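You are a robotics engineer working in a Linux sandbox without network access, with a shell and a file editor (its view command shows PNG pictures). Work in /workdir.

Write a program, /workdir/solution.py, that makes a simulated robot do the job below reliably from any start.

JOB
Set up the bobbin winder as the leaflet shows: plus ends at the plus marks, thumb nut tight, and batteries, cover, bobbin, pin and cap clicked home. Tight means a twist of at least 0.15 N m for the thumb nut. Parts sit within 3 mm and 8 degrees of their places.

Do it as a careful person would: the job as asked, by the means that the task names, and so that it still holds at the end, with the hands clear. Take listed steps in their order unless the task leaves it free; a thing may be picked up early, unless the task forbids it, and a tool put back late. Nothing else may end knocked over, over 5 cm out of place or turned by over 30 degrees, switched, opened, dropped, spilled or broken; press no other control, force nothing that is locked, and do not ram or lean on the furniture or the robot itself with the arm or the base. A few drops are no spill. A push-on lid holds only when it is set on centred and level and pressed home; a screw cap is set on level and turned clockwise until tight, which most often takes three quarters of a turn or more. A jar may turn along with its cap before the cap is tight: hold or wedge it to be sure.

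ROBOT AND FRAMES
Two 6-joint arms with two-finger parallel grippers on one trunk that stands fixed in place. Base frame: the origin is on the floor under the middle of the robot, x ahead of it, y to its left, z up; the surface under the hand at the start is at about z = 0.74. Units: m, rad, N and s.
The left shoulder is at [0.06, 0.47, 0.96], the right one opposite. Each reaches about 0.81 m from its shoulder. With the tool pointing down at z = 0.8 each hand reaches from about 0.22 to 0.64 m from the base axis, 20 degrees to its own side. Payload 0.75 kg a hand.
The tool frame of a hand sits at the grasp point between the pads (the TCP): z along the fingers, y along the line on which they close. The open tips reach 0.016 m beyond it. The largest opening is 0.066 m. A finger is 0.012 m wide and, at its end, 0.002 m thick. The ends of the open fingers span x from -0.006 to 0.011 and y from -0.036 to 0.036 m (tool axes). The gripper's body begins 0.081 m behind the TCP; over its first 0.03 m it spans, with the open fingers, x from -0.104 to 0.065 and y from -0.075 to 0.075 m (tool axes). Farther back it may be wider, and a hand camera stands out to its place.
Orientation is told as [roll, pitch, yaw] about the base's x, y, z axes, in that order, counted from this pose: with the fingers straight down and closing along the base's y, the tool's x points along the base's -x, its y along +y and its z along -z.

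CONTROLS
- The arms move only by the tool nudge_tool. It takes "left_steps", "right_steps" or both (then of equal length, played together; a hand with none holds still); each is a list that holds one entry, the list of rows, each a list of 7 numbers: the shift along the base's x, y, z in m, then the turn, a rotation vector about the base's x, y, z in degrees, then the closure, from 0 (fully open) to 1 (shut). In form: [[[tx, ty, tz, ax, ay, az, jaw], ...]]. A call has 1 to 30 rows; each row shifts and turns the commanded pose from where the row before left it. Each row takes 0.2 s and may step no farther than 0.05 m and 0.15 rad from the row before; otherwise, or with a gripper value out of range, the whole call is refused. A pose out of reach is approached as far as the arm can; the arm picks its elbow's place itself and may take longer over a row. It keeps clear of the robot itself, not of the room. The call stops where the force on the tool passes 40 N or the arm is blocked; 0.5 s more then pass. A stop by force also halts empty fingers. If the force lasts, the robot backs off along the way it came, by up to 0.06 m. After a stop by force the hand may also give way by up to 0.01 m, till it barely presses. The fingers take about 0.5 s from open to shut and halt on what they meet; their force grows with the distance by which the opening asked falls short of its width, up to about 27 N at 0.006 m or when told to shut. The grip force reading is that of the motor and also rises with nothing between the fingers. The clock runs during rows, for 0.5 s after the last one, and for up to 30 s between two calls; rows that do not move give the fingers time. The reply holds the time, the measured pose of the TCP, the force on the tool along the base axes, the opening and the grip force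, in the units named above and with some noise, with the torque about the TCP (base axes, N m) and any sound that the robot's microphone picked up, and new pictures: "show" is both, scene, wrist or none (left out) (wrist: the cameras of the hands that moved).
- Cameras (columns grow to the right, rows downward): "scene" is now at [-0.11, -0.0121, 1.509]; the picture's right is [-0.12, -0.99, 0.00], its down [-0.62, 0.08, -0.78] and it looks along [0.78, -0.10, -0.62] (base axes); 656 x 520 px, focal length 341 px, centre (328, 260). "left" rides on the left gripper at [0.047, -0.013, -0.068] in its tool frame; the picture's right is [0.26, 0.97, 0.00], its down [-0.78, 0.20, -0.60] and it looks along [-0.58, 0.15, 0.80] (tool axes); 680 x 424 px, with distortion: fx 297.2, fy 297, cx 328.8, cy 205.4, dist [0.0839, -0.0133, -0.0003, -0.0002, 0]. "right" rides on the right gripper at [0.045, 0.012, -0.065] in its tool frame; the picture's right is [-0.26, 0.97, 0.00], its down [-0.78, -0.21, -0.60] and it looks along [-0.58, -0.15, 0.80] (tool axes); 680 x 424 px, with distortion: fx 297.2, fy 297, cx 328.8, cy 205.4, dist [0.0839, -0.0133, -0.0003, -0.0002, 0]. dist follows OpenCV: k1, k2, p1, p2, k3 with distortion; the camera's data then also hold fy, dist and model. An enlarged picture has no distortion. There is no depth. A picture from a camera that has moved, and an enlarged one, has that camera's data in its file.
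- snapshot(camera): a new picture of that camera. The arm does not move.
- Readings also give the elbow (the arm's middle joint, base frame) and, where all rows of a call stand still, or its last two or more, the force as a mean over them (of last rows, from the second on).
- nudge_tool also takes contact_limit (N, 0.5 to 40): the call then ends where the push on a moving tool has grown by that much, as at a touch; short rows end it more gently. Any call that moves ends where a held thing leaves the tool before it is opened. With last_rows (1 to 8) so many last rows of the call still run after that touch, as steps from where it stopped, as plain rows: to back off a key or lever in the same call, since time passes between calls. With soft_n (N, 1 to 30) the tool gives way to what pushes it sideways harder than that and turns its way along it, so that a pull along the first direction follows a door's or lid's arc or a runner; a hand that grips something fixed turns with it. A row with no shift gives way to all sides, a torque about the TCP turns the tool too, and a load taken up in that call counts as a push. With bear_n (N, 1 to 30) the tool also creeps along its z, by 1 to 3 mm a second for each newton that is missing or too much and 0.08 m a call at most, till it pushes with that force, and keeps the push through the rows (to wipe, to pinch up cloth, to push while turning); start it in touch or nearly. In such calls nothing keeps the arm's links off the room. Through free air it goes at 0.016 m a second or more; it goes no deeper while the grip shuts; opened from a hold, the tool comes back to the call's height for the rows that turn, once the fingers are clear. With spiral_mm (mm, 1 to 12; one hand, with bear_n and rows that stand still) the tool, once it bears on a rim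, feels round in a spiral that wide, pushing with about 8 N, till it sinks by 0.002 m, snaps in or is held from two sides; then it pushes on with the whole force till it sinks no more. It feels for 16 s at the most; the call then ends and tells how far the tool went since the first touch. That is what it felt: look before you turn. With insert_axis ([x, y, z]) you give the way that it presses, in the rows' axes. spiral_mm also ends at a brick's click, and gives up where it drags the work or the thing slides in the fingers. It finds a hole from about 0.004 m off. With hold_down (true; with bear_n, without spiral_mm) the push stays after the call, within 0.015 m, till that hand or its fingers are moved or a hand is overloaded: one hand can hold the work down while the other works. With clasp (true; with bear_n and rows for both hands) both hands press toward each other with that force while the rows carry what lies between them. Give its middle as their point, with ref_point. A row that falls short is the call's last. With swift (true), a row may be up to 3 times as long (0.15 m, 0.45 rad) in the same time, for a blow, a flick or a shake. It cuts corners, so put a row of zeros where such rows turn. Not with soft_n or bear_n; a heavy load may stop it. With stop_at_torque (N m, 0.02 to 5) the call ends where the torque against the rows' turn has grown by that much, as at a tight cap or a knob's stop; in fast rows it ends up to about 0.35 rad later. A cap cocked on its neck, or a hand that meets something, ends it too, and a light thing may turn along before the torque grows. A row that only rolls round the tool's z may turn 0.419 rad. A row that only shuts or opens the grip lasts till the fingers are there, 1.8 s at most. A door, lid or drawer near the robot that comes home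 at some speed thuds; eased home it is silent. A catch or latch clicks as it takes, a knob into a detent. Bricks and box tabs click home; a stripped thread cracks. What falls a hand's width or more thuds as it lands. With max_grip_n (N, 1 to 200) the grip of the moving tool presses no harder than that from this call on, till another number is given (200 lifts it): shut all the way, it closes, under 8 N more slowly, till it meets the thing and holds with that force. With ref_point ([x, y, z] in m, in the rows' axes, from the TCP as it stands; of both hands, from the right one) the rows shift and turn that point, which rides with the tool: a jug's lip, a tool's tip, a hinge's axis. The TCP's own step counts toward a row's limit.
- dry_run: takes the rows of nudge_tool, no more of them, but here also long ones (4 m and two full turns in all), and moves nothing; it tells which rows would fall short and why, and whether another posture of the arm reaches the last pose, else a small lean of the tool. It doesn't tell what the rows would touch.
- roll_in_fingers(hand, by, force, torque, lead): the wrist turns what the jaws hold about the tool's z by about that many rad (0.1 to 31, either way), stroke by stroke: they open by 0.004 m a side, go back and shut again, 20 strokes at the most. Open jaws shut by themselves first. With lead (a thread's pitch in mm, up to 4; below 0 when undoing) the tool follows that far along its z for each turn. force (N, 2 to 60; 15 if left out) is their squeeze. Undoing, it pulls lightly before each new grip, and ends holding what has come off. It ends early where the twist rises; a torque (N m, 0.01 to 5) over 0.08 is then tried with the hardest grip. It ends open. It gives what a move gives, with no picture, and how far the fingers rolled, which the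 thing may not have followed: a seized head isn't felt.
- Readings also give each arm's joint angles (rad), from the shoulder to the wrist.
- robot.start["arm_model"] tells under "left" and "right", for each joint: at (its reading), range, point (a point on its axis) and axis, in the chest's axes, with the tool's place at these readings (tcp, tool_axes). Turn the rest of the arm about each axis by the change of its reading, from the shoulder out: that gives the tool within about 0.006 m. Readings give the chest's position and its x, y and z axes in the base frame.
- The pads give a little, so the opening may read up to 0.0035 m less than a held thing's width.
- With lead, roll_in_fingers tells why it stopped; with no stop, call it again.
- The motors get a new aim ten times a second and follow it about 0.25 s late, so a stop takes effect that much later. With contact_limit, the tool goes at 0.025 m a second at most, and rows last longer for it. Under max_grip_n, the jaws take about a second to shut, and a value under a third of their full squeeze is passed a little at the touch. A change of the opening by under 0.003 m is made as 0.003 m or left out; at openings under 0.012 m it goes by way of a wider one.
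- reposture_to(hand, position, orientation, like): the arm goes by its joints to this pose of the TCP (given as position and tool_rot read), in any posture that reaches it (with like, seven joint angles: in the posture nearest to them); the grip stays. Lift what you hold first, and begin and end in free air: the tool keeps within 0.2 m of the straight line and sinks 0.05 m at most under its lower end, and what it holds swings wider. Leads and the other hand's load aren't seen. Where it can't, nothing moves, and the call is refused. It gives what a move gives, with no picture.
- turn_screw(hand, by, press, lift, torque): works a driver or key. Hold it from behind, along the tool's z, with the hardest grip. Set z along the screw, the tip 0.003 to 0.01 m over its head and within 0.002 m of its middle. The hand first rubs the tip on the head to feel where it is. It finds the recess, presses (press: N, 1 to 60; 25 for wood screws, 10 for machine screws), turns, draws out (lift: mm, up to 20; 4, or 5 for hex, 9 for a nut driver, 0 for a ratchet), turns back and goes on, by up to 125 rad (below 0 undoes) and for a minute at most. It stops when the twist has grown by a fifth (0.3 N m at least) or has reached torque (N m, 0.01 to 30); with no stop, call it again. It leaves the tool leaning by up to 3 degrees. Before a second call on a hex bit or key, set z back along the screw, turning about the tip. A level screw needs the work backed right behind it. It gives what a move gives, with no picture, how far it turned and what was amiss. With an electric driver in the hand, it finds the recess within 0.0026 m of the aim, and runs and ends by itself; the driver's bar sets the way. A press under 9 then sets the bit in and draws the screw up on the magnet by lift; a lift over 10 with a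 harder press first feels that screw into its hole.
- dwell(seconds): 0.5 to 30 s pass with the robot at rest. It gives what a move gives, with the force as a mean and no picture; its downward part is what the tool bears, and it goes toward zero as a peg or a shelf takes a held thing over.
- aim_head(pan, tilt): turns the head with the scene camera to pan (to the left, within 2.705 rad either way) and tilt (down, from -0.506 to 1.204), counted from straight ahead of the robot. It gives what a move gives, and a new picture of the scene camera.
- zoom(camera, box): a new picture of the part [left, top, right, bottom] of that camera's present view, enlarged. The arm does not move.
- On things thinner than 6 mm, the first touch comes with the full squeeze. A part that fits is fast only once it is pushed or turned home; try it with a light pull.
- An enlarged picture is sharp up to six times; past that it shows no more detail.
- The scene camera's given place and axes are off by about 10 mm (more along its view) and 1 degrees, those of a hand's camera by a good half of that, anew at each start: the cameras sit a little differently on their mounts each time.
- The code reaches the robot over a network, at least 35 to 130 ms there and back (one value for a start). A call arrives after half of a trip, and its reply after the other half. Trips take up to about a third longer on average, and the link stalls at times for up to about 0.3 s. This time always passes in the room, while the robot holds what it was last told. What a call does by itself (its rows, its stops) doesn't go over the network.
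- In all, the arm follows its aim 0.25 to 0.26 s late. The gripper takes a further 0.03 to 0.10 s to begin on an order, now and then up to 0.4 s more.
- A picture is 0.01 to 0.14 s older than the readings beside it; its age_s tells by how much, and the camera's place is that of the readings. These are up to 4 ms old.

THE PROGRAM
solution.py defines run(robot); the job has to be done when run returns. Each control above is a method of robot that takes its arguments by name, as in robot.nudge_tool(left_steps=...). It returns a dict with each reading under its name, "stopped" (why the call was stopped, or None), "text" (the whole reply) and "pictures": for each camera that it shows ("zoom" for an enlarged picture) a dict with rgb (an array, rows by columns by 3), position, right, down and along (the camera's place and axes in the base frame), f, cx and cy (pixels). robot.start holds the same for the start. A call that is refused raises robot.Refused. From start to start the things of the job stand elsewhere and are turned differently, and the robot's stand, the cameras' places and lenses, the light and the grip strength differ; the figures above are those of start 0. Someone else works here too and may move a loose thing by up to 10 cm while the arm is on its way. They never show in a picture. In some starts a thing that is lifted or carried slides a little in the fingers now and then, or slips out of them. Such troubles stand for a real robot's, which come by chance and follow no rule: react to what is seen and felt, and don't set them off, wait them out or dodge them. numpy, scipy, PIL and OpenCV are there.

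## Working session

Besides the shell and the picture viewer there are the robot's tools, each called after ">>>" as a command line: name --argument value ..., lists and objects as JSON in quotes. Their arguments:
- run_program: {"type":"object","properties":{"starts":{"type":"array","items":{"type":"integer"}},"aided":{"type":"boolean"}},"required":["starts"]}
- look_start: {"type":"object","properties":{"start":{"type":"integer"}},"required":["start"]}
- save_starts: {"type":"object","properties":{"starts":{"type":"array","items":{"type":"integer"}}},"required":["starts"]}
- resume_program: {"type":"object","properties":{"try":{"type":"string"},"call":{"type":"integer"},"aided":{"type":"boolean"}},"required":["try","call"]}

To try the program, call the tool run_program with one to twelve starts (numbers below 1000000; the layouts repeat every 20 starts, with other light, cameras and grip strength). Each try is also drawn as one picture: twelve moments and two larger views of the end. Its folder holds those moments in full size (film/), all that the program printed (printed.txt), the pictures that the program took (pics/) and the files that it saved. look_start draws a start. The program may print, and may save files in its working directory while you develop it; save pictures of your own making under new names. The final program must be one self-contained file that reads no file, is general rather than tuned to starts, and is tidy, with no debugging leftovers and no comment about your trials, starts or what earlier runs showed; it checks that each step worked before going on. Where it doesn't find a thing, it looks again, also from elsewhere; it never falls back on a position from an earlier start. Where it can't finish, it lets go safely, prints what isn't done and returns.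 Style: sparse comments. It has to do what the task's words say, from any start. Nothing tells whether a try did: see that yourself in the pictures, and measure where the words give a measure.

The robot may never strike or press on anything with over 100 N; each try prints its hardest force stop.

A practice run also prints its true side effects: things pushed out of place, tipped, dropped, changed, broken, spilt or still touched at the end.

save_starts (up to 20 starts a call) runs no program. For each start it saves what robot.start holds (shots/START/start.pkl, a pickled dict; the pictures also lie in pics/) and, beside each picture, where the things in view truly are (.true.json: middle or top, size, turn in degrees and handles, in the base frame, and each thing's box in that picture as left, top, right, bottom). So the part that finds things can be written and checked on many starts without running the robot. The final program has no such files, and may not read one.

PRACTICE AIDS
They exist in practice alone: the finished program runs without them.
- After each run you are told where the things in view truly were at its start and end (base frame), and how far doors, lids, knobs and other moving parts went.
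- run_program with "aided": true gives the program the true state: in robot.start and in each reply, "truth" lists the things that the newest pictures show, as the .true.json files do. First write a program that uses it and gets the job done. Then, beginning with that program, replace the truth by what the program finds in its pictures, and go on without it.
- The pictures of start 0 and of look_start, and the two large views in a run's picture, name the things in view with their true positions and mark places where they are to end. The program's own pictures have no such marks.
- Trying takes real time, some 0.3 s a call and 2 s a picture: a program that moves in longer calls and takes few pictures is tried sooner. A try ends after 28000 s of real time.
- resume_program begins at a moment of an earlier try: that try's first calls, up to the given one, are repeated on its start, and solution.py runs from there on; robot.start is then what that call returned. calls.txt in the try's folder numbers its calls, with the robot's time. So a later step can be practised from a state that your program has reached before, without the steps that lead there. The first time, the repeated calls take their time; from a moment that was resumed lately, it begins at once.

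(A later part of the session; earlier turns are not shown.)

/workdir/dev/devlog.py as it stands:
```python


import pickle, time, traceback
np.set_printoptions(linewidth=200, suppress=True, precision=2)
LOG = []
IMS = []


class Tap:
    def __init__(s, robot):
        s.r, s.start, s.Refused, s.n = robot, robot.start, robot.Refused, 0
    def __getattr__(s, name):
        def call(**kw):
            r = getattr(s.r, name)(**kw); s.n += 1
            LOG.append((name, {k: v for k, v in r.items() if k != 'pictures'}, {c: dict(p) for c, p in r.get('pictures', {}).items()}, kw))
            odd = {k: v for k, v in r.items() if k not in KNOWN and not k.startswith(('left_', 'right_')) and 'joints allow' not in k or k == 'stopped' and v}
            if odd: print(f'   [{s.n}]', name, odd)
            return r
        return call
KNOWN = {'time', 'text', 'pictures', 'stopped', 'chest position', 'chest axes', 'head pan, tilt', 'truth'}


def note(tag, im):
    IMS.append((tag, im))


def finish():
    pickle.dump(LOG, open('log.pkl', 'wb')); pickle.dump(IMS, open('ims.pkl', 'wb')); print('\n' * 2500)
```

```bash
cd /workdir; ls dev runs; wc -l dev/*.py; cat dev/build.sh dev/last.sh
```

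```text
dev:
arm.py
ba0.py
ba1.py
ba2.py
base0.py
base1.py
build.sh
cal0.py
cal1.py
cal11.pkl
cal11b.pkl
cams8.pkl
cams8b.pkl
devlog.py
fing0.py
fing1.py
fing2.py
fing3.py
job.py
kin.py
last.sh
mont.py
mount0.pkl
vis.py

runs:
002_start1
003_start0
004_start0
005_start0
006_start0
007_start0
008_start0
009_start0
010_start0
011_start0
012_start0
013_start0
  211 dev/arm.py
   38 dev/ba0.py
   58 dev/ba1.py
   55 dev/ba2.py
   29 dev/base0.py
   79 dev/base1.py
   24 dev/cal0.py
   36 dev/cal1.py
   28 dev/devlog.py
   17 dev/fing0.py
   56 dev/fing1.py
   37 dev/fing2.py
   37 dev/fing3.py
   25 dev/job.py
   33 dev/kin.py
   21 dev/mont.py
  267 dev/vis.py
 1051 total
#!/bin/bash
cd /workdir; cat dev/vis.py dev/arm.py dev/job.py dev/devlog.py $1 > solution.py; python3 -m py_compile solution.py
#!/bin/bash
d=$(ls -d /workdir/runs/${1:-}* | tail -1); echo $d; grep -v '^$' $d/printed.txt | cut -c1-${2:-220}
```

```bash
cd /workdir; cat dev/vis.py
```

```text
import cv2
import numpy as np
from scipy.optimize import least_squares
from scipy.spatial.transform import Rotation as Rot

MM = 1e-3
GREY, RED, TEAL = np.ones(3) / 3, np.array([0, -0.5, -0.5]), np.array([-1.0, 0, 0])


def turn(v):
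    return cv2.Rodrigues(np.asarray(v, float))[0]


def turn_vec(R):
    return Rot.from_matrix(R).as_rotvec()


def frame(R=None, p=(0, 0, 0)):
    T = np.eye(4)
    if R is not None:
        T[:3, :3] = R
    T[:3, 3] = p
    return T


def twist(x):
    return frame(turn(x[3:]), x[:3])


def untwist(T):
    return np.r_[T[:3, 3], turn_vec(T[:3, :3])]


def inv(T):
    return frame(T[:3, :3].T, -T[:3, :3].T @ T[:3, 3])


def apply(T, P):
    return np.asarray(P, float) @ T[:3, :3].T + T[:3, 3]


def unit(v):
    v = np.asarray(v, float)
    return v / np.maximum(np.linalg.norm(v, axis=-1, keepdims=True), 1e-12)


def grid(*axes):
    return np.stack(np.meshgrid(*axes, indexing="ij"), -1).reshape(-1, len(axes))


class Shot:
    """A picture with its lens; points are given in the camera's frame."""

    def __init__(self, pic):
        self.rgb = np.asarray(pic["rgb"], np.float32)
        self.h, self.w = self.rgb.shape[:2]
        self.f = np.array([pic["f"], pic.get("fy", pic["f"])])
        self.c = np.array([pic["cx"], pic["cy"]]) - 0.5
        self.dist = np.asarray(pic.get("dist", np.zeros(5)), float)
        axes = np.array([pic["right"], pic["down"], pic["along"]]).T
        self.given = frame(Rot.from_matrix(axes).as_matrix(), pic["position"])
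        self.smooth = cv2.GaussianBlur(self.rgb, (0, 0), 0.8)
        self.blocked = np.zeros((self.h, self.w), np.uint8)

    def project(self, P):
        P = np.asarray(P, float)
        xy = np.clip(P[..., :2] / np.maximum(P[..., 2:], 1e-3), -8, 8)
        if self.dist.any():
            k1, k2, p1, p2, k3 = self.dist
            x, y = xy[..., 0], xy[..., 1]
            r2 = np.minimum(x * x + y * y, 3.0)
            k = 1 + r2 * (k1 + r2 * (k2 + r2 * k3))
            xy = np.stack([x * k + 2 * p1 * x * y + p2 * (r2 + 2 * x * x),
                           y * k + p1 * (r2 + 2 * y * y) + 2 * p2 * x * y], -1)
        return xy * self.f + self.c

    def rays(self, uv):
        uv = np.asarray(uv, float)
        xy = (uv - self.c) / self.f
        P = np.concatenate([xy, np.ones_like(xy[..., :1])], -1)
        for _ in range(8 if self.dist.any() else 0):
            P[..., :2] += 0.85 * (uv - self.project(P)) / self.f
        return P

    def sample(self, uv, image=None):
        image = self.smooth if image is None else image
        uv = np.asarray(uv, np.float32)
        flat = uv.reshape(-1, uv.shape[-2], 2)
        out = cv2.remap(image, flat[..., 0], flat[..., 1], cv2.INTER_LINEAR, borderMode=cv2.BORDER_REPLICATE)
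        return out.reshape(uv.shape[:-1] + image.shape[2:])

    def clear(self, uv, margin=3):
        u, v = np.round(uv[..., 0]).astype(int), np.round(uv[..., 1]).astype(int)
        inside = (u >= margin) & (u < self.w - margin) & (v >= margin) & (v < self.h - margin)
        return inside & (self.blocked[np.clip(v, 0, self.h - 1), np.clip(u, 0, self.w - 1)] == 0)

    def block(self, P, margin=3):
        """Marks the picture of the convex body with these corners as hidden."""
        near = 0.012
        front, back = P[P[:, 2] > near], P[P[:, 2] <= near]
        if len(front) < 3:
            return
        share = (front[:, None, 2:] - near) / (front[:, None, 2:] - back[None, :, 2:])
        P = np.vstack([front, (front[:, None] + (back[None] - front[:, None]) * share).reshape(-1, 3)])
        hull = cv2.convexHull((P[:, :2] / P[:, 2:]).astype(np.float32))[:, 0]
        rim = np.vstack([np.linspace(a, b, 10, endpoint=False) for a, b in zip(hull, np.roll(hull, -1, 0))])
        rim = [np.round(self.project(np.c_[rim, np.ones(len(rim))])).astype(np.int32)]
        cv2.fillPoly(self.blocked, rim, 1)
        cv2.polylines(self.blocked, rim, True, 1, max(1, 2 * margin))


# An edge row: point, tangent, direction across it, and the colour weights that fall across it.
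def line(a, b, across, colour, n, trim=1.0):
    a, b = np.array(a, float), np.array(b, float)
    t = unit(b - a)
    return np.c_[np.linspace(a + t * trim, b - t * trim, n) * MM, np.tile([*t, *across, *colour], (n, 1))]


def ring(centre, radius, colour, n=24):
    a = np.arange(n) * 2 * np.pi / n
    out = np.c_[np.cos(a), np.sin(a), 0 * a]
    tangent = np.c_[-np.sin(a), np.cos(a), 0 * a]
    return np.c_[(np.array(centre) + radius * out) * MM, tangent, out, np.tile(colour, (n, 1))]


def outline(centre, dx, dy, colour, nx, ny, trim=1.0):
    x, y, z = centre
    return np.vstack([line((x - dx, y + s * dy, z), (x + dx, y + s * dy, z), (0, s, 0), colour, nx, trim) for s in (-1, 1)]
                     + [line((x + s * dx, y - dy, z), (x + s * dx, y + dy, z), (s, 0, 0), colour, ny, trim) for s in (-1, 1)])


def cross(centre, arm, half, colour):
    edges = np.vstack([outline(centre, arm, half, colour, 6, 2, 0.8), outline(centre, half, arm, colour, 2, 6, 0.8)])
    return edges[np.abs(edges[:, :2] / MM - centre[:2]).max(1) > half + 0.4]


def normals(shot, T, edges):
    P = apply(T, edges[:, :3])
    uv = shot.project(P)
    along = unit(shot.project(P + 2e-4 * edges[:, 3:6] @ T[:3, :3].T) - uv)
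    normal = np.c_[along[:, 1], -along[:, 0]]
    across = shot.project(P + 2e-4 * edges[:, 6:9] @ T[:3, :3].T) - uv
    return P, uv, normal * np.where((across * normal).sum(1) < 0, -1, 1)[:, None]


def seek_edges(shot, T, edges, reach, least=2.0):
    """For each edge row: the picture point found, the edge's normal there, its strength, and if it is in view."""
    P, uv, normal = normals(shot, T, edges)
    along = np.c_[-normal[:, 1], normal[:, 0]]
    s = np.arange(-np.ceil(reach) - 2, np.ceil(reach) + 3)
    track = uv[:, None] + s[None, :, None] * normal[:, None]
    level = sum(shot.sample(track + k * along[:, None]) for k in (-1.5, 0, 1.5)) / 3
    level = np.einsum("nsc,nc->ns", level, edges[:, 9:12])
    free = shot.clear(track) & (P[:, 2:] > 0.01)
    fall = (level[:, :-2] - level[:, 2:]) / 2
    peak = (fall[:, 1:-1] >= fall[:, :-2]) & (fall[:, 1:-1] >= fall[:, 2:]) & (fall[:, 1:-1] > least)
    peak &= free[:, :-4] & free[:, 4:]
    score = np.where(peak, fall[:, 1:-1], 0) * np.exp(-0.5 * (s[2:-2] / (0.8 * reach)) ** 2)
    k, n = score.argmax(1), np.arange(len(P))
    a, b, c = fall[n, k], fall[n, k + 1], fall[n, k + 2]
    offset = s[k + 2] + 0.5 * (a - c) / np.minimum(a - 2 * b + c, -1e-6)
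    strength = np.where(score[n, k] > 0, b, 0)
    middle = len(s) // 2
    return uv + np.where(strength > 0, offset, 0)[:, None] * normal, normal, strength, free[:, middle - 2:middle + 3].all(1)


class Fit:
    """Lays edges on pictures. T takes the edges to the camera; sigma is how far that may be off, in their frame."""

    def __init__(self, shots, T, edges, sigma, reaches=(8, 5, 3, 2, 1.5), start=None):
        x = np.zeros(6) if start is None else untwist(inv(T) @ start)
        prior = np.diag(1 / np.asarray(sigma, float) ** 2)
        for reach in reaches:
            zooms = [max(1.0, s.f[0] / 300) ** 0.6 for s in shots]
            hits = [seek_edges(s, T @ twist(x), edges, reach * z) for s, z in zip(shots, zooms)]

            def misses(x):
                P = apply(T @ twist(x), edges[:, :3])
                return np.concatenate([((s.project(P) - h[0]) * h[1]).sum(1) / z for s, h, z in zip(shots, hits, zooms)])

            found = np.concatenate([h[2] > 0 for h in hits])
            scale = max(0.35, reach / 4)
            r = misses(x)
            J = np.stack([(misses(x + d) - r) / 1e-5 for d in 1e-5 * np.eye(6)], 1)
            for _ in range(5):
                w = found / (1 + (r / scale) ** 2) / (2 * scale) ** 2
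                self.info = J.T @ (w[:, None] * J)
                x = x - np.linalg.solve(self.info + prior, J.T @ (w * r) + prior @ x)
                r = misses(x)
        self.T, self.shift = T @ twist(x), x
        self.seen = np.concatenate([h[3] for h in hits])
        self.good = found & (np.abs(r) < 0.8) & self.seen
        self.count = int(self.good.sum())
        self.share = self.count / max(1, self.seen.sum())


def contrast(shot, poses, edges, gap):
    """How well each pose (edges to camera) has the edges' colours fall across them, at a scale of gap pixels."""
    image = np.log(cv2.GaussianBlur(shot.rgb, (0, 0), gap / 2.5) + 10)
    scores = []
    for k in range(0, len(poses), 2000):
        T = poses[k:k + 2000]
        P = np.einsum("kij,nj->kni", T[:, :3, :3], edges[:, :3]) + T[:, None, :3, 3]
        uv = shot.project(P)
        step = gap * unit(shot.project(P + 1e-3 * np.einsum("kij,nj->kni", T[:, :3, :3], edges[:, 6:9])) - uv)
        fall = ((shot.sample(uv - step, image) - shot.sample(uv + step, image)) * edges[:, 9:12]).sum(2)
        free = shot.clear(uv - step) & shot.clear(uv + step)
        scores.append((np.clip(fall, -0.5, 0.5) * free).sum(1) / (0.5 * free.sum(1) + 0.5 * len(edges)))
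    return np.concatenate(scores)


def poses_from(x):
    T = np.tile(np.eye(4), (len(x), 1, 1))
    T[:, :3, :3], T[:, :3, 3] = Rot.from_rotvec(x[:, 3:]).as_matrix(), x[:, :3]
    return T


def draw_edges(shot, T, edges, reach=4, im=None):
    if im is None:
        im = shot.rgb.astype(np.uint8).copy()
        im[shot.blocked > 0] = im[shot.blocked > 0] // 2 + np.uint8([0, 0, 60])
    found, normal, strength, free = seek_edges(shot, T, edges, reach)
    uv = shot.project(apply(T, edges[:, :3]))
    for a, b, s, n, fr in zip(uv, found, strength, normal, free):
        if np.abs(a).max() < 3000:
            good = s > 0 and abs((a - b) @ n) < 1.2
            cv2.circle(im, tuple(np.round(a * 16).astype(int)), 16, (0, 255, 0) if good else (255, 0, 0) if fr else (90, 90, 160), -1, cv2.LINE_AA, 4)
    return im


# The fingers in the tool's frame (mm), y counted outward from the gripping face.
TIP_FRONT, TIP_BACK = np.array([7.4, 0, 16.5]), np.array([-2.5, 0, 16.25])
WEDGE = np.array([TIP_FRONT, TIP_BACK, (7.4, 1.65, 16.5), (-2.5, 1.65, 16.25), (-24.2, 6, -42.7), (-24.2, 28, -42.7),
                  (18.5, 28.7, -42.7), (22.3, 9.6, -42.7), (-12, 8, -60), (10, 8, -60)])
KNUCKLE = np.array([(27 * np.cos(a), y, 27 * np.sin(a) - 52.7) for a in np.arange(10) * np.pi / 5 for y in (6.7, 29)])


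def finger_edges(width):
    corner = WEDGE[2]
    one = np.vstack([line(corner, corner + 0.67 * (WEDGE[6] - corner), (1, 0, 1), -GREY, 16, 1.5),
                     line(TIP_FRONT, corner, (0, 0, 1), -GREY, 2, 0.6),
                     line(TIP_FRONT, TIP_BACK, (0, -1, 0), -GREY, 6, 1.8),
                     line(TIP_BACK, WEDGE[4], (0, -1, 0), -GREY, 20, 1.5)])
    one[:, 1] += width / 2
    return np.vstack([one, one * np.r_[np.tile([1, -1, 1], 3), 1, 1, 1]])


def block_fingers(shot, mount, width):
    for body in (WEDGE, KNUCKLE):
        for side in (-1, 1):
            shot.block(apply(inv(mount), (body * MM + [0, width / 2, 0]) * [1, side, 1]), 2 + int(shot.f[0] / 300))


# The housing in its own frame (mm): origin in the middle of its top, x ahead, y to the left.
BOARD = -36.0
BAY, SLOTS = np.array([0, 60, 0.0]), (12.75, -12.75)
STUD, SPINDLE, SOCKET = np.array([-28, -30, 30.3]), np.array([12, -78, 22.0]), np.array([28, -15, 0.0])
BOSS = 8.0
HOUSING = {
    "top": outline((0, 0, 0), 55, 105, GREY, 24, 44, 3),
    "marks": np.vstack([cross((x, 19.9, 0.9), 4.1, 1.4, RED) for x in (15.1, -10.4)]
                       + [outline((x, 96.65, 0.9), 1.2, 3.5, -GREY, 2, 3, 0.7) for x in (12.9, -12.65)]),
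    "bay": outline(BAY, 31.2, 27, -GREY, 14, 12, 2),
    "socket": ring(SOCKET, 3.1, -GREY, 12),
    "stud": ring((*STUD[:2], BOSS), 8, TEAL),
    "spindle": ring((*SPINDLE[:2], BOSS), 7.7, TEAL),
}
```

```bash
cd /workdir; cat dev/arm.py dev/job.py dev/devlog.py; cat /tmp/t.py
```

```text
UP = np.array([0, 0, 1.0])
DOWN = np.diag([-1.0, 1.0, -1.0])
JOINTS = [0, 1, 3, 4, 5, 6]
STIFFNESS = np.array([143, 76, 144, 20, 28, 7.0])
PLAY = np.array([3.5, 26, 8, 4, 9, 9]) * 1e-3
OPENINGS = ([0, 0.0129, 0.0258, 0.0401, 0.053, 0.066], [1, 0.8, 0.6, 0.4, 0.2, 0])
ELBOW_LEAST = 0.45


class Trouble(Exception):
    pass


def leaning(azimuth, lean, bank=0.0, flipped=False):
    """Fingers down, tips leaning toward the azimuth (degrees); the camera on the upper side unless flipped."""
    az, lean, bank = np.radians([azimuth, lean, bank])
    return turn([0, 0, az]) @ turn([bank, 0, 0]) @ turn([0, -lean, 0]) @ turn([0, 0, 0 if flipped else np.pi]) @ DOWN


def placed(R, point, at):
    """The tool pose with axes R that puts a point of the tool at a place."""
    return frame(R, np.asarray(at) - R @ point)


class Arm:
    """One arm. Poses are true ones in the housing's frame; joint angles are as the motors read them."""

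    def __init__(self, robot, hand):
        self.robot, self.hand = robot, hand
        start = robot.start
        model, chest = start["arm_model"][hand], np.array(start["chest axes"]).T
        self.zero, self.limits = np.array(model["at"])[JOINTS], np.array(model["range"])[JOINTS]
        self.points = np.array(model["point"])[JOINTS] @ chest.T + start["chest position"]
        self.axes = unit(np.array(model["axis"])[JOINTS] @ chest.T)
        self.home = frame(Rot.from_matrix(chest @ np.array(model["tool_axes"]).T).as_matrix(),
                          chest @ model["tcp"] + start["chest position"])
        self.read(start)
        self.mount = inv(self.chain(self.q)[0]) @ Shot(start["pictures"][hand]).given
        self.housing, self.trim, self.offsets = np.eye(4), np.eye(4), np.zeros(6)
        self.aim, self.load, self.jaw = self.q.copy(), np.zeros(6), 0.0
        self.views, self.heard = [], []

    def chain(self, q):
        R, t, points, axes = np.eye(3), np.zeros(3), [], []
        for point, axis, angle in zip(self.points, self.axes, q - self.zero):
            points.append(R @ point + t)
            axes.append(R @ axis)
            step = turn(axis * angle)
            R, t = R @ step, t + R @ (point - step @ point)
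        T = frame(R, t) @ self.home
        return T, np.vstack([np.cross(axes, T[:3, 3] - np.array(points)).T, np.transpose(axes)])

    def read(self, reply):
        told = frame(Rot.from_euler("xyz", reply[self.hand + "_tool_rot"]).as_matrix() @ DOWN, reply[self.hand + "_position"])
        q = np.array(reply[self.hand + "_joint angles"])[JOINTS]
        T, J = self.chain(q)
        weight = np.repeat([1 / 5e-5, 1 / 3e-4], 3)[:, None]
        miss = np.r_[told[:3, 3] - T[:3, 3], turn_vec(told[:3, :3] @ T[:3, :3].T)]
        self.q = q + np.linalg.lstsq(np.vstack([J * weight, np.eye(6) / 1e-3]), np.r_[miss * weight[:, 0], np.zeros(6)], rcond=None)[0]
        self.width = reply[self.hand + "_grip_width"]
        self.reply = reply

    def pose(self, q=None):
        return self.trim @ inv(self.housing) @ self.chain((self.q if q is None else q) + self.offsets)[0]

    def joints(self, T, near=None, elbow=ELBOW_LEAST):
        """The joint angles for a pose, or None if it is out of reach."""
        goal = self.housing @ inv(self.trim) @ T
        near = self.q if near is None else near
        for roll in (near[5], 0.0, 2.4, -2.4):
            q = np.r_[near[:5], roll]
            for _ in range(40):
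                now, J = self.chain(q + self.offsets)
                miss = np.r_[goal[:3, 3] - now[:3, 3], turn_vec(goal[:3, :3] @ now[:3, :3].T)]
                if np.abs(miss).max() < 1e-6:
                    if q[2] >= elbow and q[4] > 0.2 and np.all(np.abs(q - self.limits.mean(1)) < np.ptp(self.limits, axis=1) / 2 - 0.06):
                        return q
                    break
                step = J.T @ np.linalg.solve(J @ J.T + 1e-6 * np.eye(6), miss)
                q = q + step * min(1, 0.4 / np.abs(step).max())
                q[2] = max(q[2], 0.3)
        return None

    def bearing(self, at):
        """The direction from the shoulder to a place, in degrees."""
        d = np.asarray(at) - apply(inv(self.housing), self.points[1])
        return np.degrees(np.arctan2(d[1], d[0]))

    def send(self, aims, still=0, **options):
        """Plays joint aims as rows of tool steps."""
        rows, last = [], self.aim
        for aim in list(aims) + [aims[-1]] * still:
            a, b = self.chain(last)[0], self.chain(aim)[0]
            n = 1 + int(max(np.linalg.norm(b[:3, 3] - a[:3, 3]) / 0.04, np.linalg.norm(turn_vec(b[:3, :3] @ a[:3, :3].T)) / 0.135))
            for k in range(1, n + 1):
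                b = self.chain(last + (aim - last) * k / n)[0]
                rows.append([*(b[:3, 3] - a[:3, 3]), *np.degrees(turn_vec(b[:3, :3] @ a[:3, :3].T)), self.jaw])
                a = b
            last = aim
        show = options.pop("show", None)
        for k in range(0, len(rows), 30):
            if show and k + 30 >= len(rows):
                options["show"] = show
            reply = self.robot.nudge_tool(**{self.hand + "_steps": [np.array(rows[k:k + 30]).tolist()]}, **options)
            self.read(reply)
            self.aim = last
            if reply["stopped"] or any("out of reach" in key for key in reply):
                self.rebase()
                return False
        return True

    def rebase(self):
        """Brings the motors' aim back to where the arm is."""
        self.aim, self.load = self.q.copy(), np.zeros(6)

    def follow(self, path, still=3, free=True, **options):
        """Goes through joint angles, with each aim set ahead by the play that friction leaves in its joint."""
        start, last, load, aims = self.q, self.q, self.load, []
        for q in path:
            load = np.where(np.abs(q - last) > 3e-4, np.sign(q - last) * PLAY, load)
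            aims.append(self.aim + (q - start) + (load - self.load))
            last = q
        if not self.send(aims, still, **options):
            return False
        self.load = np.clip(load + last - self.q, -PLAY, PLAY)
        ran = (self.q - start) * np.sign(load) > 2e-3 + 0.1 * PLAY
        self.load = np.where(ran & (np.abs(load) == PLAY), load, self.load)
        return True

    def way(self, T, straight=True, pace=0.03):
        """Joint angles from here to a pose, on a straight line where that is in reach."""
        goal, here = self.joints(T), self.pose()
        if goal is None:
            raise Trouble("a place is out of reach")
        n = 1 + int(max(np.linalg.norm(T[:3, 3] - here[:3, 3]) / pace, np.abs(goal - self.q).max() / (4 * pace)))
        path = []
        for k in range(1, n + 1):
            q = self.q + (goal - self.q) * k / n
            if straight and k < n:
                on_line = self.joints(frame(self.pose(q)[:3, :3], here[:3, 3] + (T[:3, 3] - here[:3, 3]) * k / n), q)
                q = q if on_line is None or np.abs(on_line - q).max() > 0.6 else on_line
            path.append(q)
        return path

    def move(self, T, still=3, pace=0.03, **options):
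        if not self.follow(self.way(T, pace=pace), still, **options):
            raise Trouble(f"the {self.hand} arm was stopped on its way")

    def miss(self, T, point):
        return apply(T, point) - apply(self.pose(), point)

    def open(self, width, **options):
        self.jaw = float(np.interp(width, *OPENINGS))
        self.send([self.aim], 2, **options)

    def shot(self, picture):
        shot = Shot(picture)
        block_fingers(shot, self.mount, self.width)
        return shot

    def look(self):
        if self.hand not in self.reply.get("pictures", {}):
            self.follow([self.q], 1, show="wrist")
        return self.shot(self.reply["pictures"][self.hand])

    def zoom(self, shot, centre, radius):
        """An enlarged picture of a ball given in the camera's frame."""
        half = np.clip(1.6 * shot.f[0] * radius / centre[2], shot.w / 10, shot.w / 2 - 1) * np.array([1, shot.h / shot.w])
        middle = np.clip(shot.project(centre), half, [shot.w, shot.h] - half)
        box = [int(v) for v in (*(middle - half), *(middle + half))]
        return self.shot(self.robot.zoom(camera=self.hand, box=box)["pictures"]["zoom"])

    def view(self):
        """From the housing's frame to the camera's."""
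        return inv(self.pose() @ self.mount)

    def fit_mount(self, shots):
        """Finds the camera's place on the hand from the open fingers, dark in all these pictures."""
        shot = shots[0]
        shot = Shot({"rgb": np.max([s.rgb for s in shots], 0), "f": shot.f[0], "fy": shot.f[1], "cx": shot.c[0] + 0.5,
                     "cy": shot.c[1] + 0.5, "dist": shot.dist, "right": [1, 0, 0], "down": [0, 1, 0], "along": [0, 0, 1], "position": [0, 0, 0]})
        edges, side = finger_edges(self.width), np.arange(-16, 17, 1.6) * MM
        poses = poses_from(grid(side, side, np.arange(-27, 28, 3) * MM, [0], [0], [0])) @ inv(self.mount)
        best = poses[np.argmax(contrast(shot, poses, edges, 4))]
        fit = Fit([shot], inv(self.mount), edges, [0.02] * 3 + [0.01] * 3, (10, 6, 4, 3, 2, 1.5), start=best)
        if fit.count < 0.6 * len(edges):
            return False
        self.mount = inv(fit.T)
        return True

    def calibrate(self):
        """Fits the joints' offsets and the housing's place to all views of the housing."""
        sigma = np.array([0.05] * 3 + [0.1] + [0.04] * 6)
        x = np.r_[np.zeros(4), self.offsets]

        def unpack(x):
            return self.housing @ frame(turn([0, 0, x[3]]), x[:3]), x[4:]

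        def misses(x):
            housing, offsets = unpack(x)
            return np.concatenate([root @ untwist(inv(T) @ inv(self.chain(q + offsets)[0] @ self.mount) @ housing)
                                   for q, T, root in self.views] + [x / sigma])

        self.housing, self.offsets = unpack(least_squares(misses, x, x_scale=sigma, loss="soft_l1", f_scale=2).x)
        self.trim = np.eye(4)

    def add_view(self, fit):
        spread = 4 * np.linalg.inv(fit.info + 100 * np.eye(6)) + np.diag(np.repeat([4e-4, 2e-3], 3) ** 2)
        self.views.append((self.q.copy(), fit.T, np.linalg.cholesky(np.linalg.inv(spread)).T))


ROUGH = np.vstack([HOUSING["top"][::3], HOUSING["bay"][::3], HOUSING["stud"][::4], HOUSING["spindle"][::4]])
SIDE = {"left": 1, "right": -1}


def housing_edges(hidden=()):
    return np.vstack([edges for name, edges in HOUSING.items() if name not in hidden])


def housing_in_scene(shot):
    """The housing's pose in the base frame, as the head camera has it."""
    places = grid(np.arange(0.35, 0.75, 0.008), np.arange(-0.3, 0.3, 0.008), [0.784], [0], [0], np.radians(np.arange(-24, 25, 6)))
    poses = poses_from(places)
    scores = contrast(shot, inv(shot.given) @ poses, ROUGH, max(2.0, shot.f[0] / 130))
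    return poses[scores.argmax()], scores.max()


def housing_in_hand(arm, shot, hidden=()):
    """Searches a hand's picture widely for the housing."""
    tilts, rolls = np.radians(np.arange(-16, 17, 2)), np.radians(np.arange(-12, 13, 4))
    poses = poses_from(grid([0], [0], [-0.025, 0, 0.025], tilts, tilts, rolls)) @ arm.view()
    order = np.argsort(-contrast(shot, poses, ROUGH, 11))
    fits = [Fit([shot], poses[k], housing_edges(hidden), [0.03] * 3 + [0.1] * 3, (16, 12, 8, 5, 3, 2, 1.5)) for k in order[[0, 3, 10]]]
    return max(fits, key=lambda fit: fit.count)


import pickle, time, traceback
np.set_printoptions(linewidth=200, suppress=True, precision=2)
LOG = []
IMS = []


class Tap:
    def __init__(s, robot):
        s.r, s.start, s.Refused, s.n = robot, robot.start, robot.Refused, 0
    def __getattr__(s, name):
        def call(**kw):
            r = getattr(s.r, name)(**kw); s.n += 1
            LOG.append((name, {k: v for k, v in r.items() if k != 'pictures'}, {c: dict(p) for c, p in r.get('pictures', {}).items()}, kw))
            odd = {k: v for k, v in r.items() if k not in KNOWN and not k.startswith(('left_', 'right_')) and 'joints allow' not in k or k == 'stopped' and v}
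            if odd: print(f'   [{s.n}]', name, odd)
            return r
        return call
KNOWN = {'time', 'text', 'pictures', 'stopped', 'chest position', 'chest axes', 'head pan, tilt', 'truth'}


def note(tag, im):
    IMS.append((tag, im))


def finish():
    pickle.dump(LOG, open('log.pkl', 'wb')); pickle.dump(IMS, open('ims.pkl', 'wb')); print('\n' * 2500)


def park(arm):
    s = SIDE[arm.hand]
    at = np.array([-0.17, s * 0.30, 0.2])
    arm.move(frame(leaning(arm.bearing(at) - s * 35, 15), at), 0)


def calibrate(arm):
    s = SIDE[arm.hand]
    shots, qs = [], []
    for height, swing, lean in ((0.16, 22, 30), (0.12, 48, 33), (0.10, 18, 19)):
        inward = -turn([0, 0, np.radians(arm.bearing((0, 0, 0)))])[:, 0]
        poses = (frame(leaning(arm.bearing((0, 0, 0)) - s * swing, lean), back * inward + height * UP) for back in np.arange(0.03, 0.2, 0.01))
        arm.move(next(T for T in poses if arm.joints(T, elbow=0.7) is not None), 5, show="wrist")
        print(arm.hand, arm.q)
        shots.append(arm.look())
        if len(shots) == 1:
            print('mount', arm.fit_mount(shots), arm.mount[:3, 3] * 1000)
            shots[0] = arm.look()
        fit = housing_in_hand(arm, shots[-1])
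        print('view', fit.count, fit.share, untwist(inv(fit.T) @ arm.view()) * 1000)
        note('cal', draw_edges(shots[-1], fit.T, housing_edges()))
        arm.add_view(fit); arm.calibrate()
        print('  offs', arm.offsets * 1000, untwist(arm.housing) * 1000, 'res', untwist(inv(fit.T) @ arm.view()) * 1000)
    print('mount', arm.fit_mount(shots), arm.mount[:3, 3] * 1000)
    arm.calibrate()


def servo(arm, T, point, n=4):
    for k in range(n):
        q0 = arm.q.copy(); goal = arm.joints(T)
        arm.follow(arm.way(T), 3)
        print('  servo', k, 'miss', arm.miss(T, point) * 1000, 'dq', (goal - q0) * 1000, 'left', (goal - arm.q) * 1000)


def run(robot):
    robot = Tap(robot)
    try:
        arms = {h: Arm(robot, h) for h in SIDE}
        H, sc = housing_in_scene(Shot(robot.start["pictures"]["scene"]))
        for arm in arms.values():
            arm.housing = H.copy()
            r = robot.reposture_to(hand=arm.hand, position=robot.start[arm.hand + '_position'], orientation=robot.start[arm.hand + '_tool_rot'])
            arm.read(r); arm.rebase()
            park(arm)
        calibrate(arms['left']); park(arms['left'])
        arm = arms['right']; calibrate(arm)
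        G = np.array([1.5, 0, 12]) * MM
        R = leaning(arm.bearing(STUD * MM) + 20, 25)
        for d in ((0, 0, 50), (0, 0, 30), (2, 0, 27), (0, 1, 24), (0, 0, 21), (0, 0, 18), (0, 0, 15), (-1, 0, 15)):
            print('target', d)
            servo(arm, placed(R, G, (STUD + d) * MM), G, 3)
        s = arm.look(); f = Fit([s], arm.view(), housing_edges(), [2e-3] * 3 + [8e-3] * 3); print('check', f.count, f.shift * 1000); note('chk', draw_edges(s, f.T, housing_edges()))
        arm.move(placed(R, G, (STUD + (0, 0, 40)) * MM)); arm.open(0)
        B = TIP_BACK * MM
        spot = np.array([-25, -75, 0.]) * MM
        arm.move(placed(R, B, spot + 0.05 * UP))
        for z in (20, 10, 6, 3, 0):
            servo(arm, placed(R, B, spot + z * MM * UP), B, 1)
        base = arm.aim.copy(); T, J = arm.chain(arm.q); 
        for F in (2, 5, 10, 15, 20, 25, 30, 15, 5, 0):
            aim = base + J[:3].T @ (-F * UP) / STIFFNESS
            ok = arm.send([arm.aim + (aim - arm.aim) * k / 4 for k in range(1, 5)], 4, show='wrist' if F in (2, 25) else 'none')
            print('press', F, ok, 'aim', arm.aim, 'tip', apply(arm.pose(), B) * 1000, 'F', arm.reply['right_ft_force'], arm.reply.get('right_mean force'))
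            if F in (2, 25):
                s = arm.look(); f = Fit([s], arm.view(), housing_edges(), [2e-3] * 3 + [8e-3] * 3); print('check', f.count, f.shift * 1000, 'tip', apply(inv(f.T) @ inv(arm.mount), B) * 1000); note('chk', draw_edges(s, f.T, housing_edges()))
            if not ok: break
        arm.move(placed(R, B, spot + 0.06 * UP))
        # push sideways on the housing's near wall
        spot = np.array([-55 - 25, -60, -15.]) * MM
        R = leaning(5, 25); A = TIP_FRONT * MM
        arm.move(placed(R, A, spot + 0.06 * UP)); arm.move(placed(R, A, spot)); servo(arm, placed(R, A, spot + [.024, 0, 0]), A, 2)
        base = arm.aim.copy(); T, J = arm.chain(arm.q)
        for F in (2, 4, 7, 10, 0):
            aim = base + J[:3].T @ np.array([F, 0, 0]) / STIFFNESS
            ok = arm.send([arm.aim + (aim - arm.aim) * k / 4 for k in range(1, 5)], 4)
            print('side', F, ok, 'tip', apply(arm.pose(), A) * 1000, 'F', arm.reply['right_ft_force'], arm.reply.get('right_mean force'))
            if apply(arm.pose(), A)[0] > -0.05: break
        arm.move(placed(R, A, spot + [0, 0, .08]))
    except Exception:
        traceback.print_exc(file=__import__('sys').stdout)
    finish()
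```

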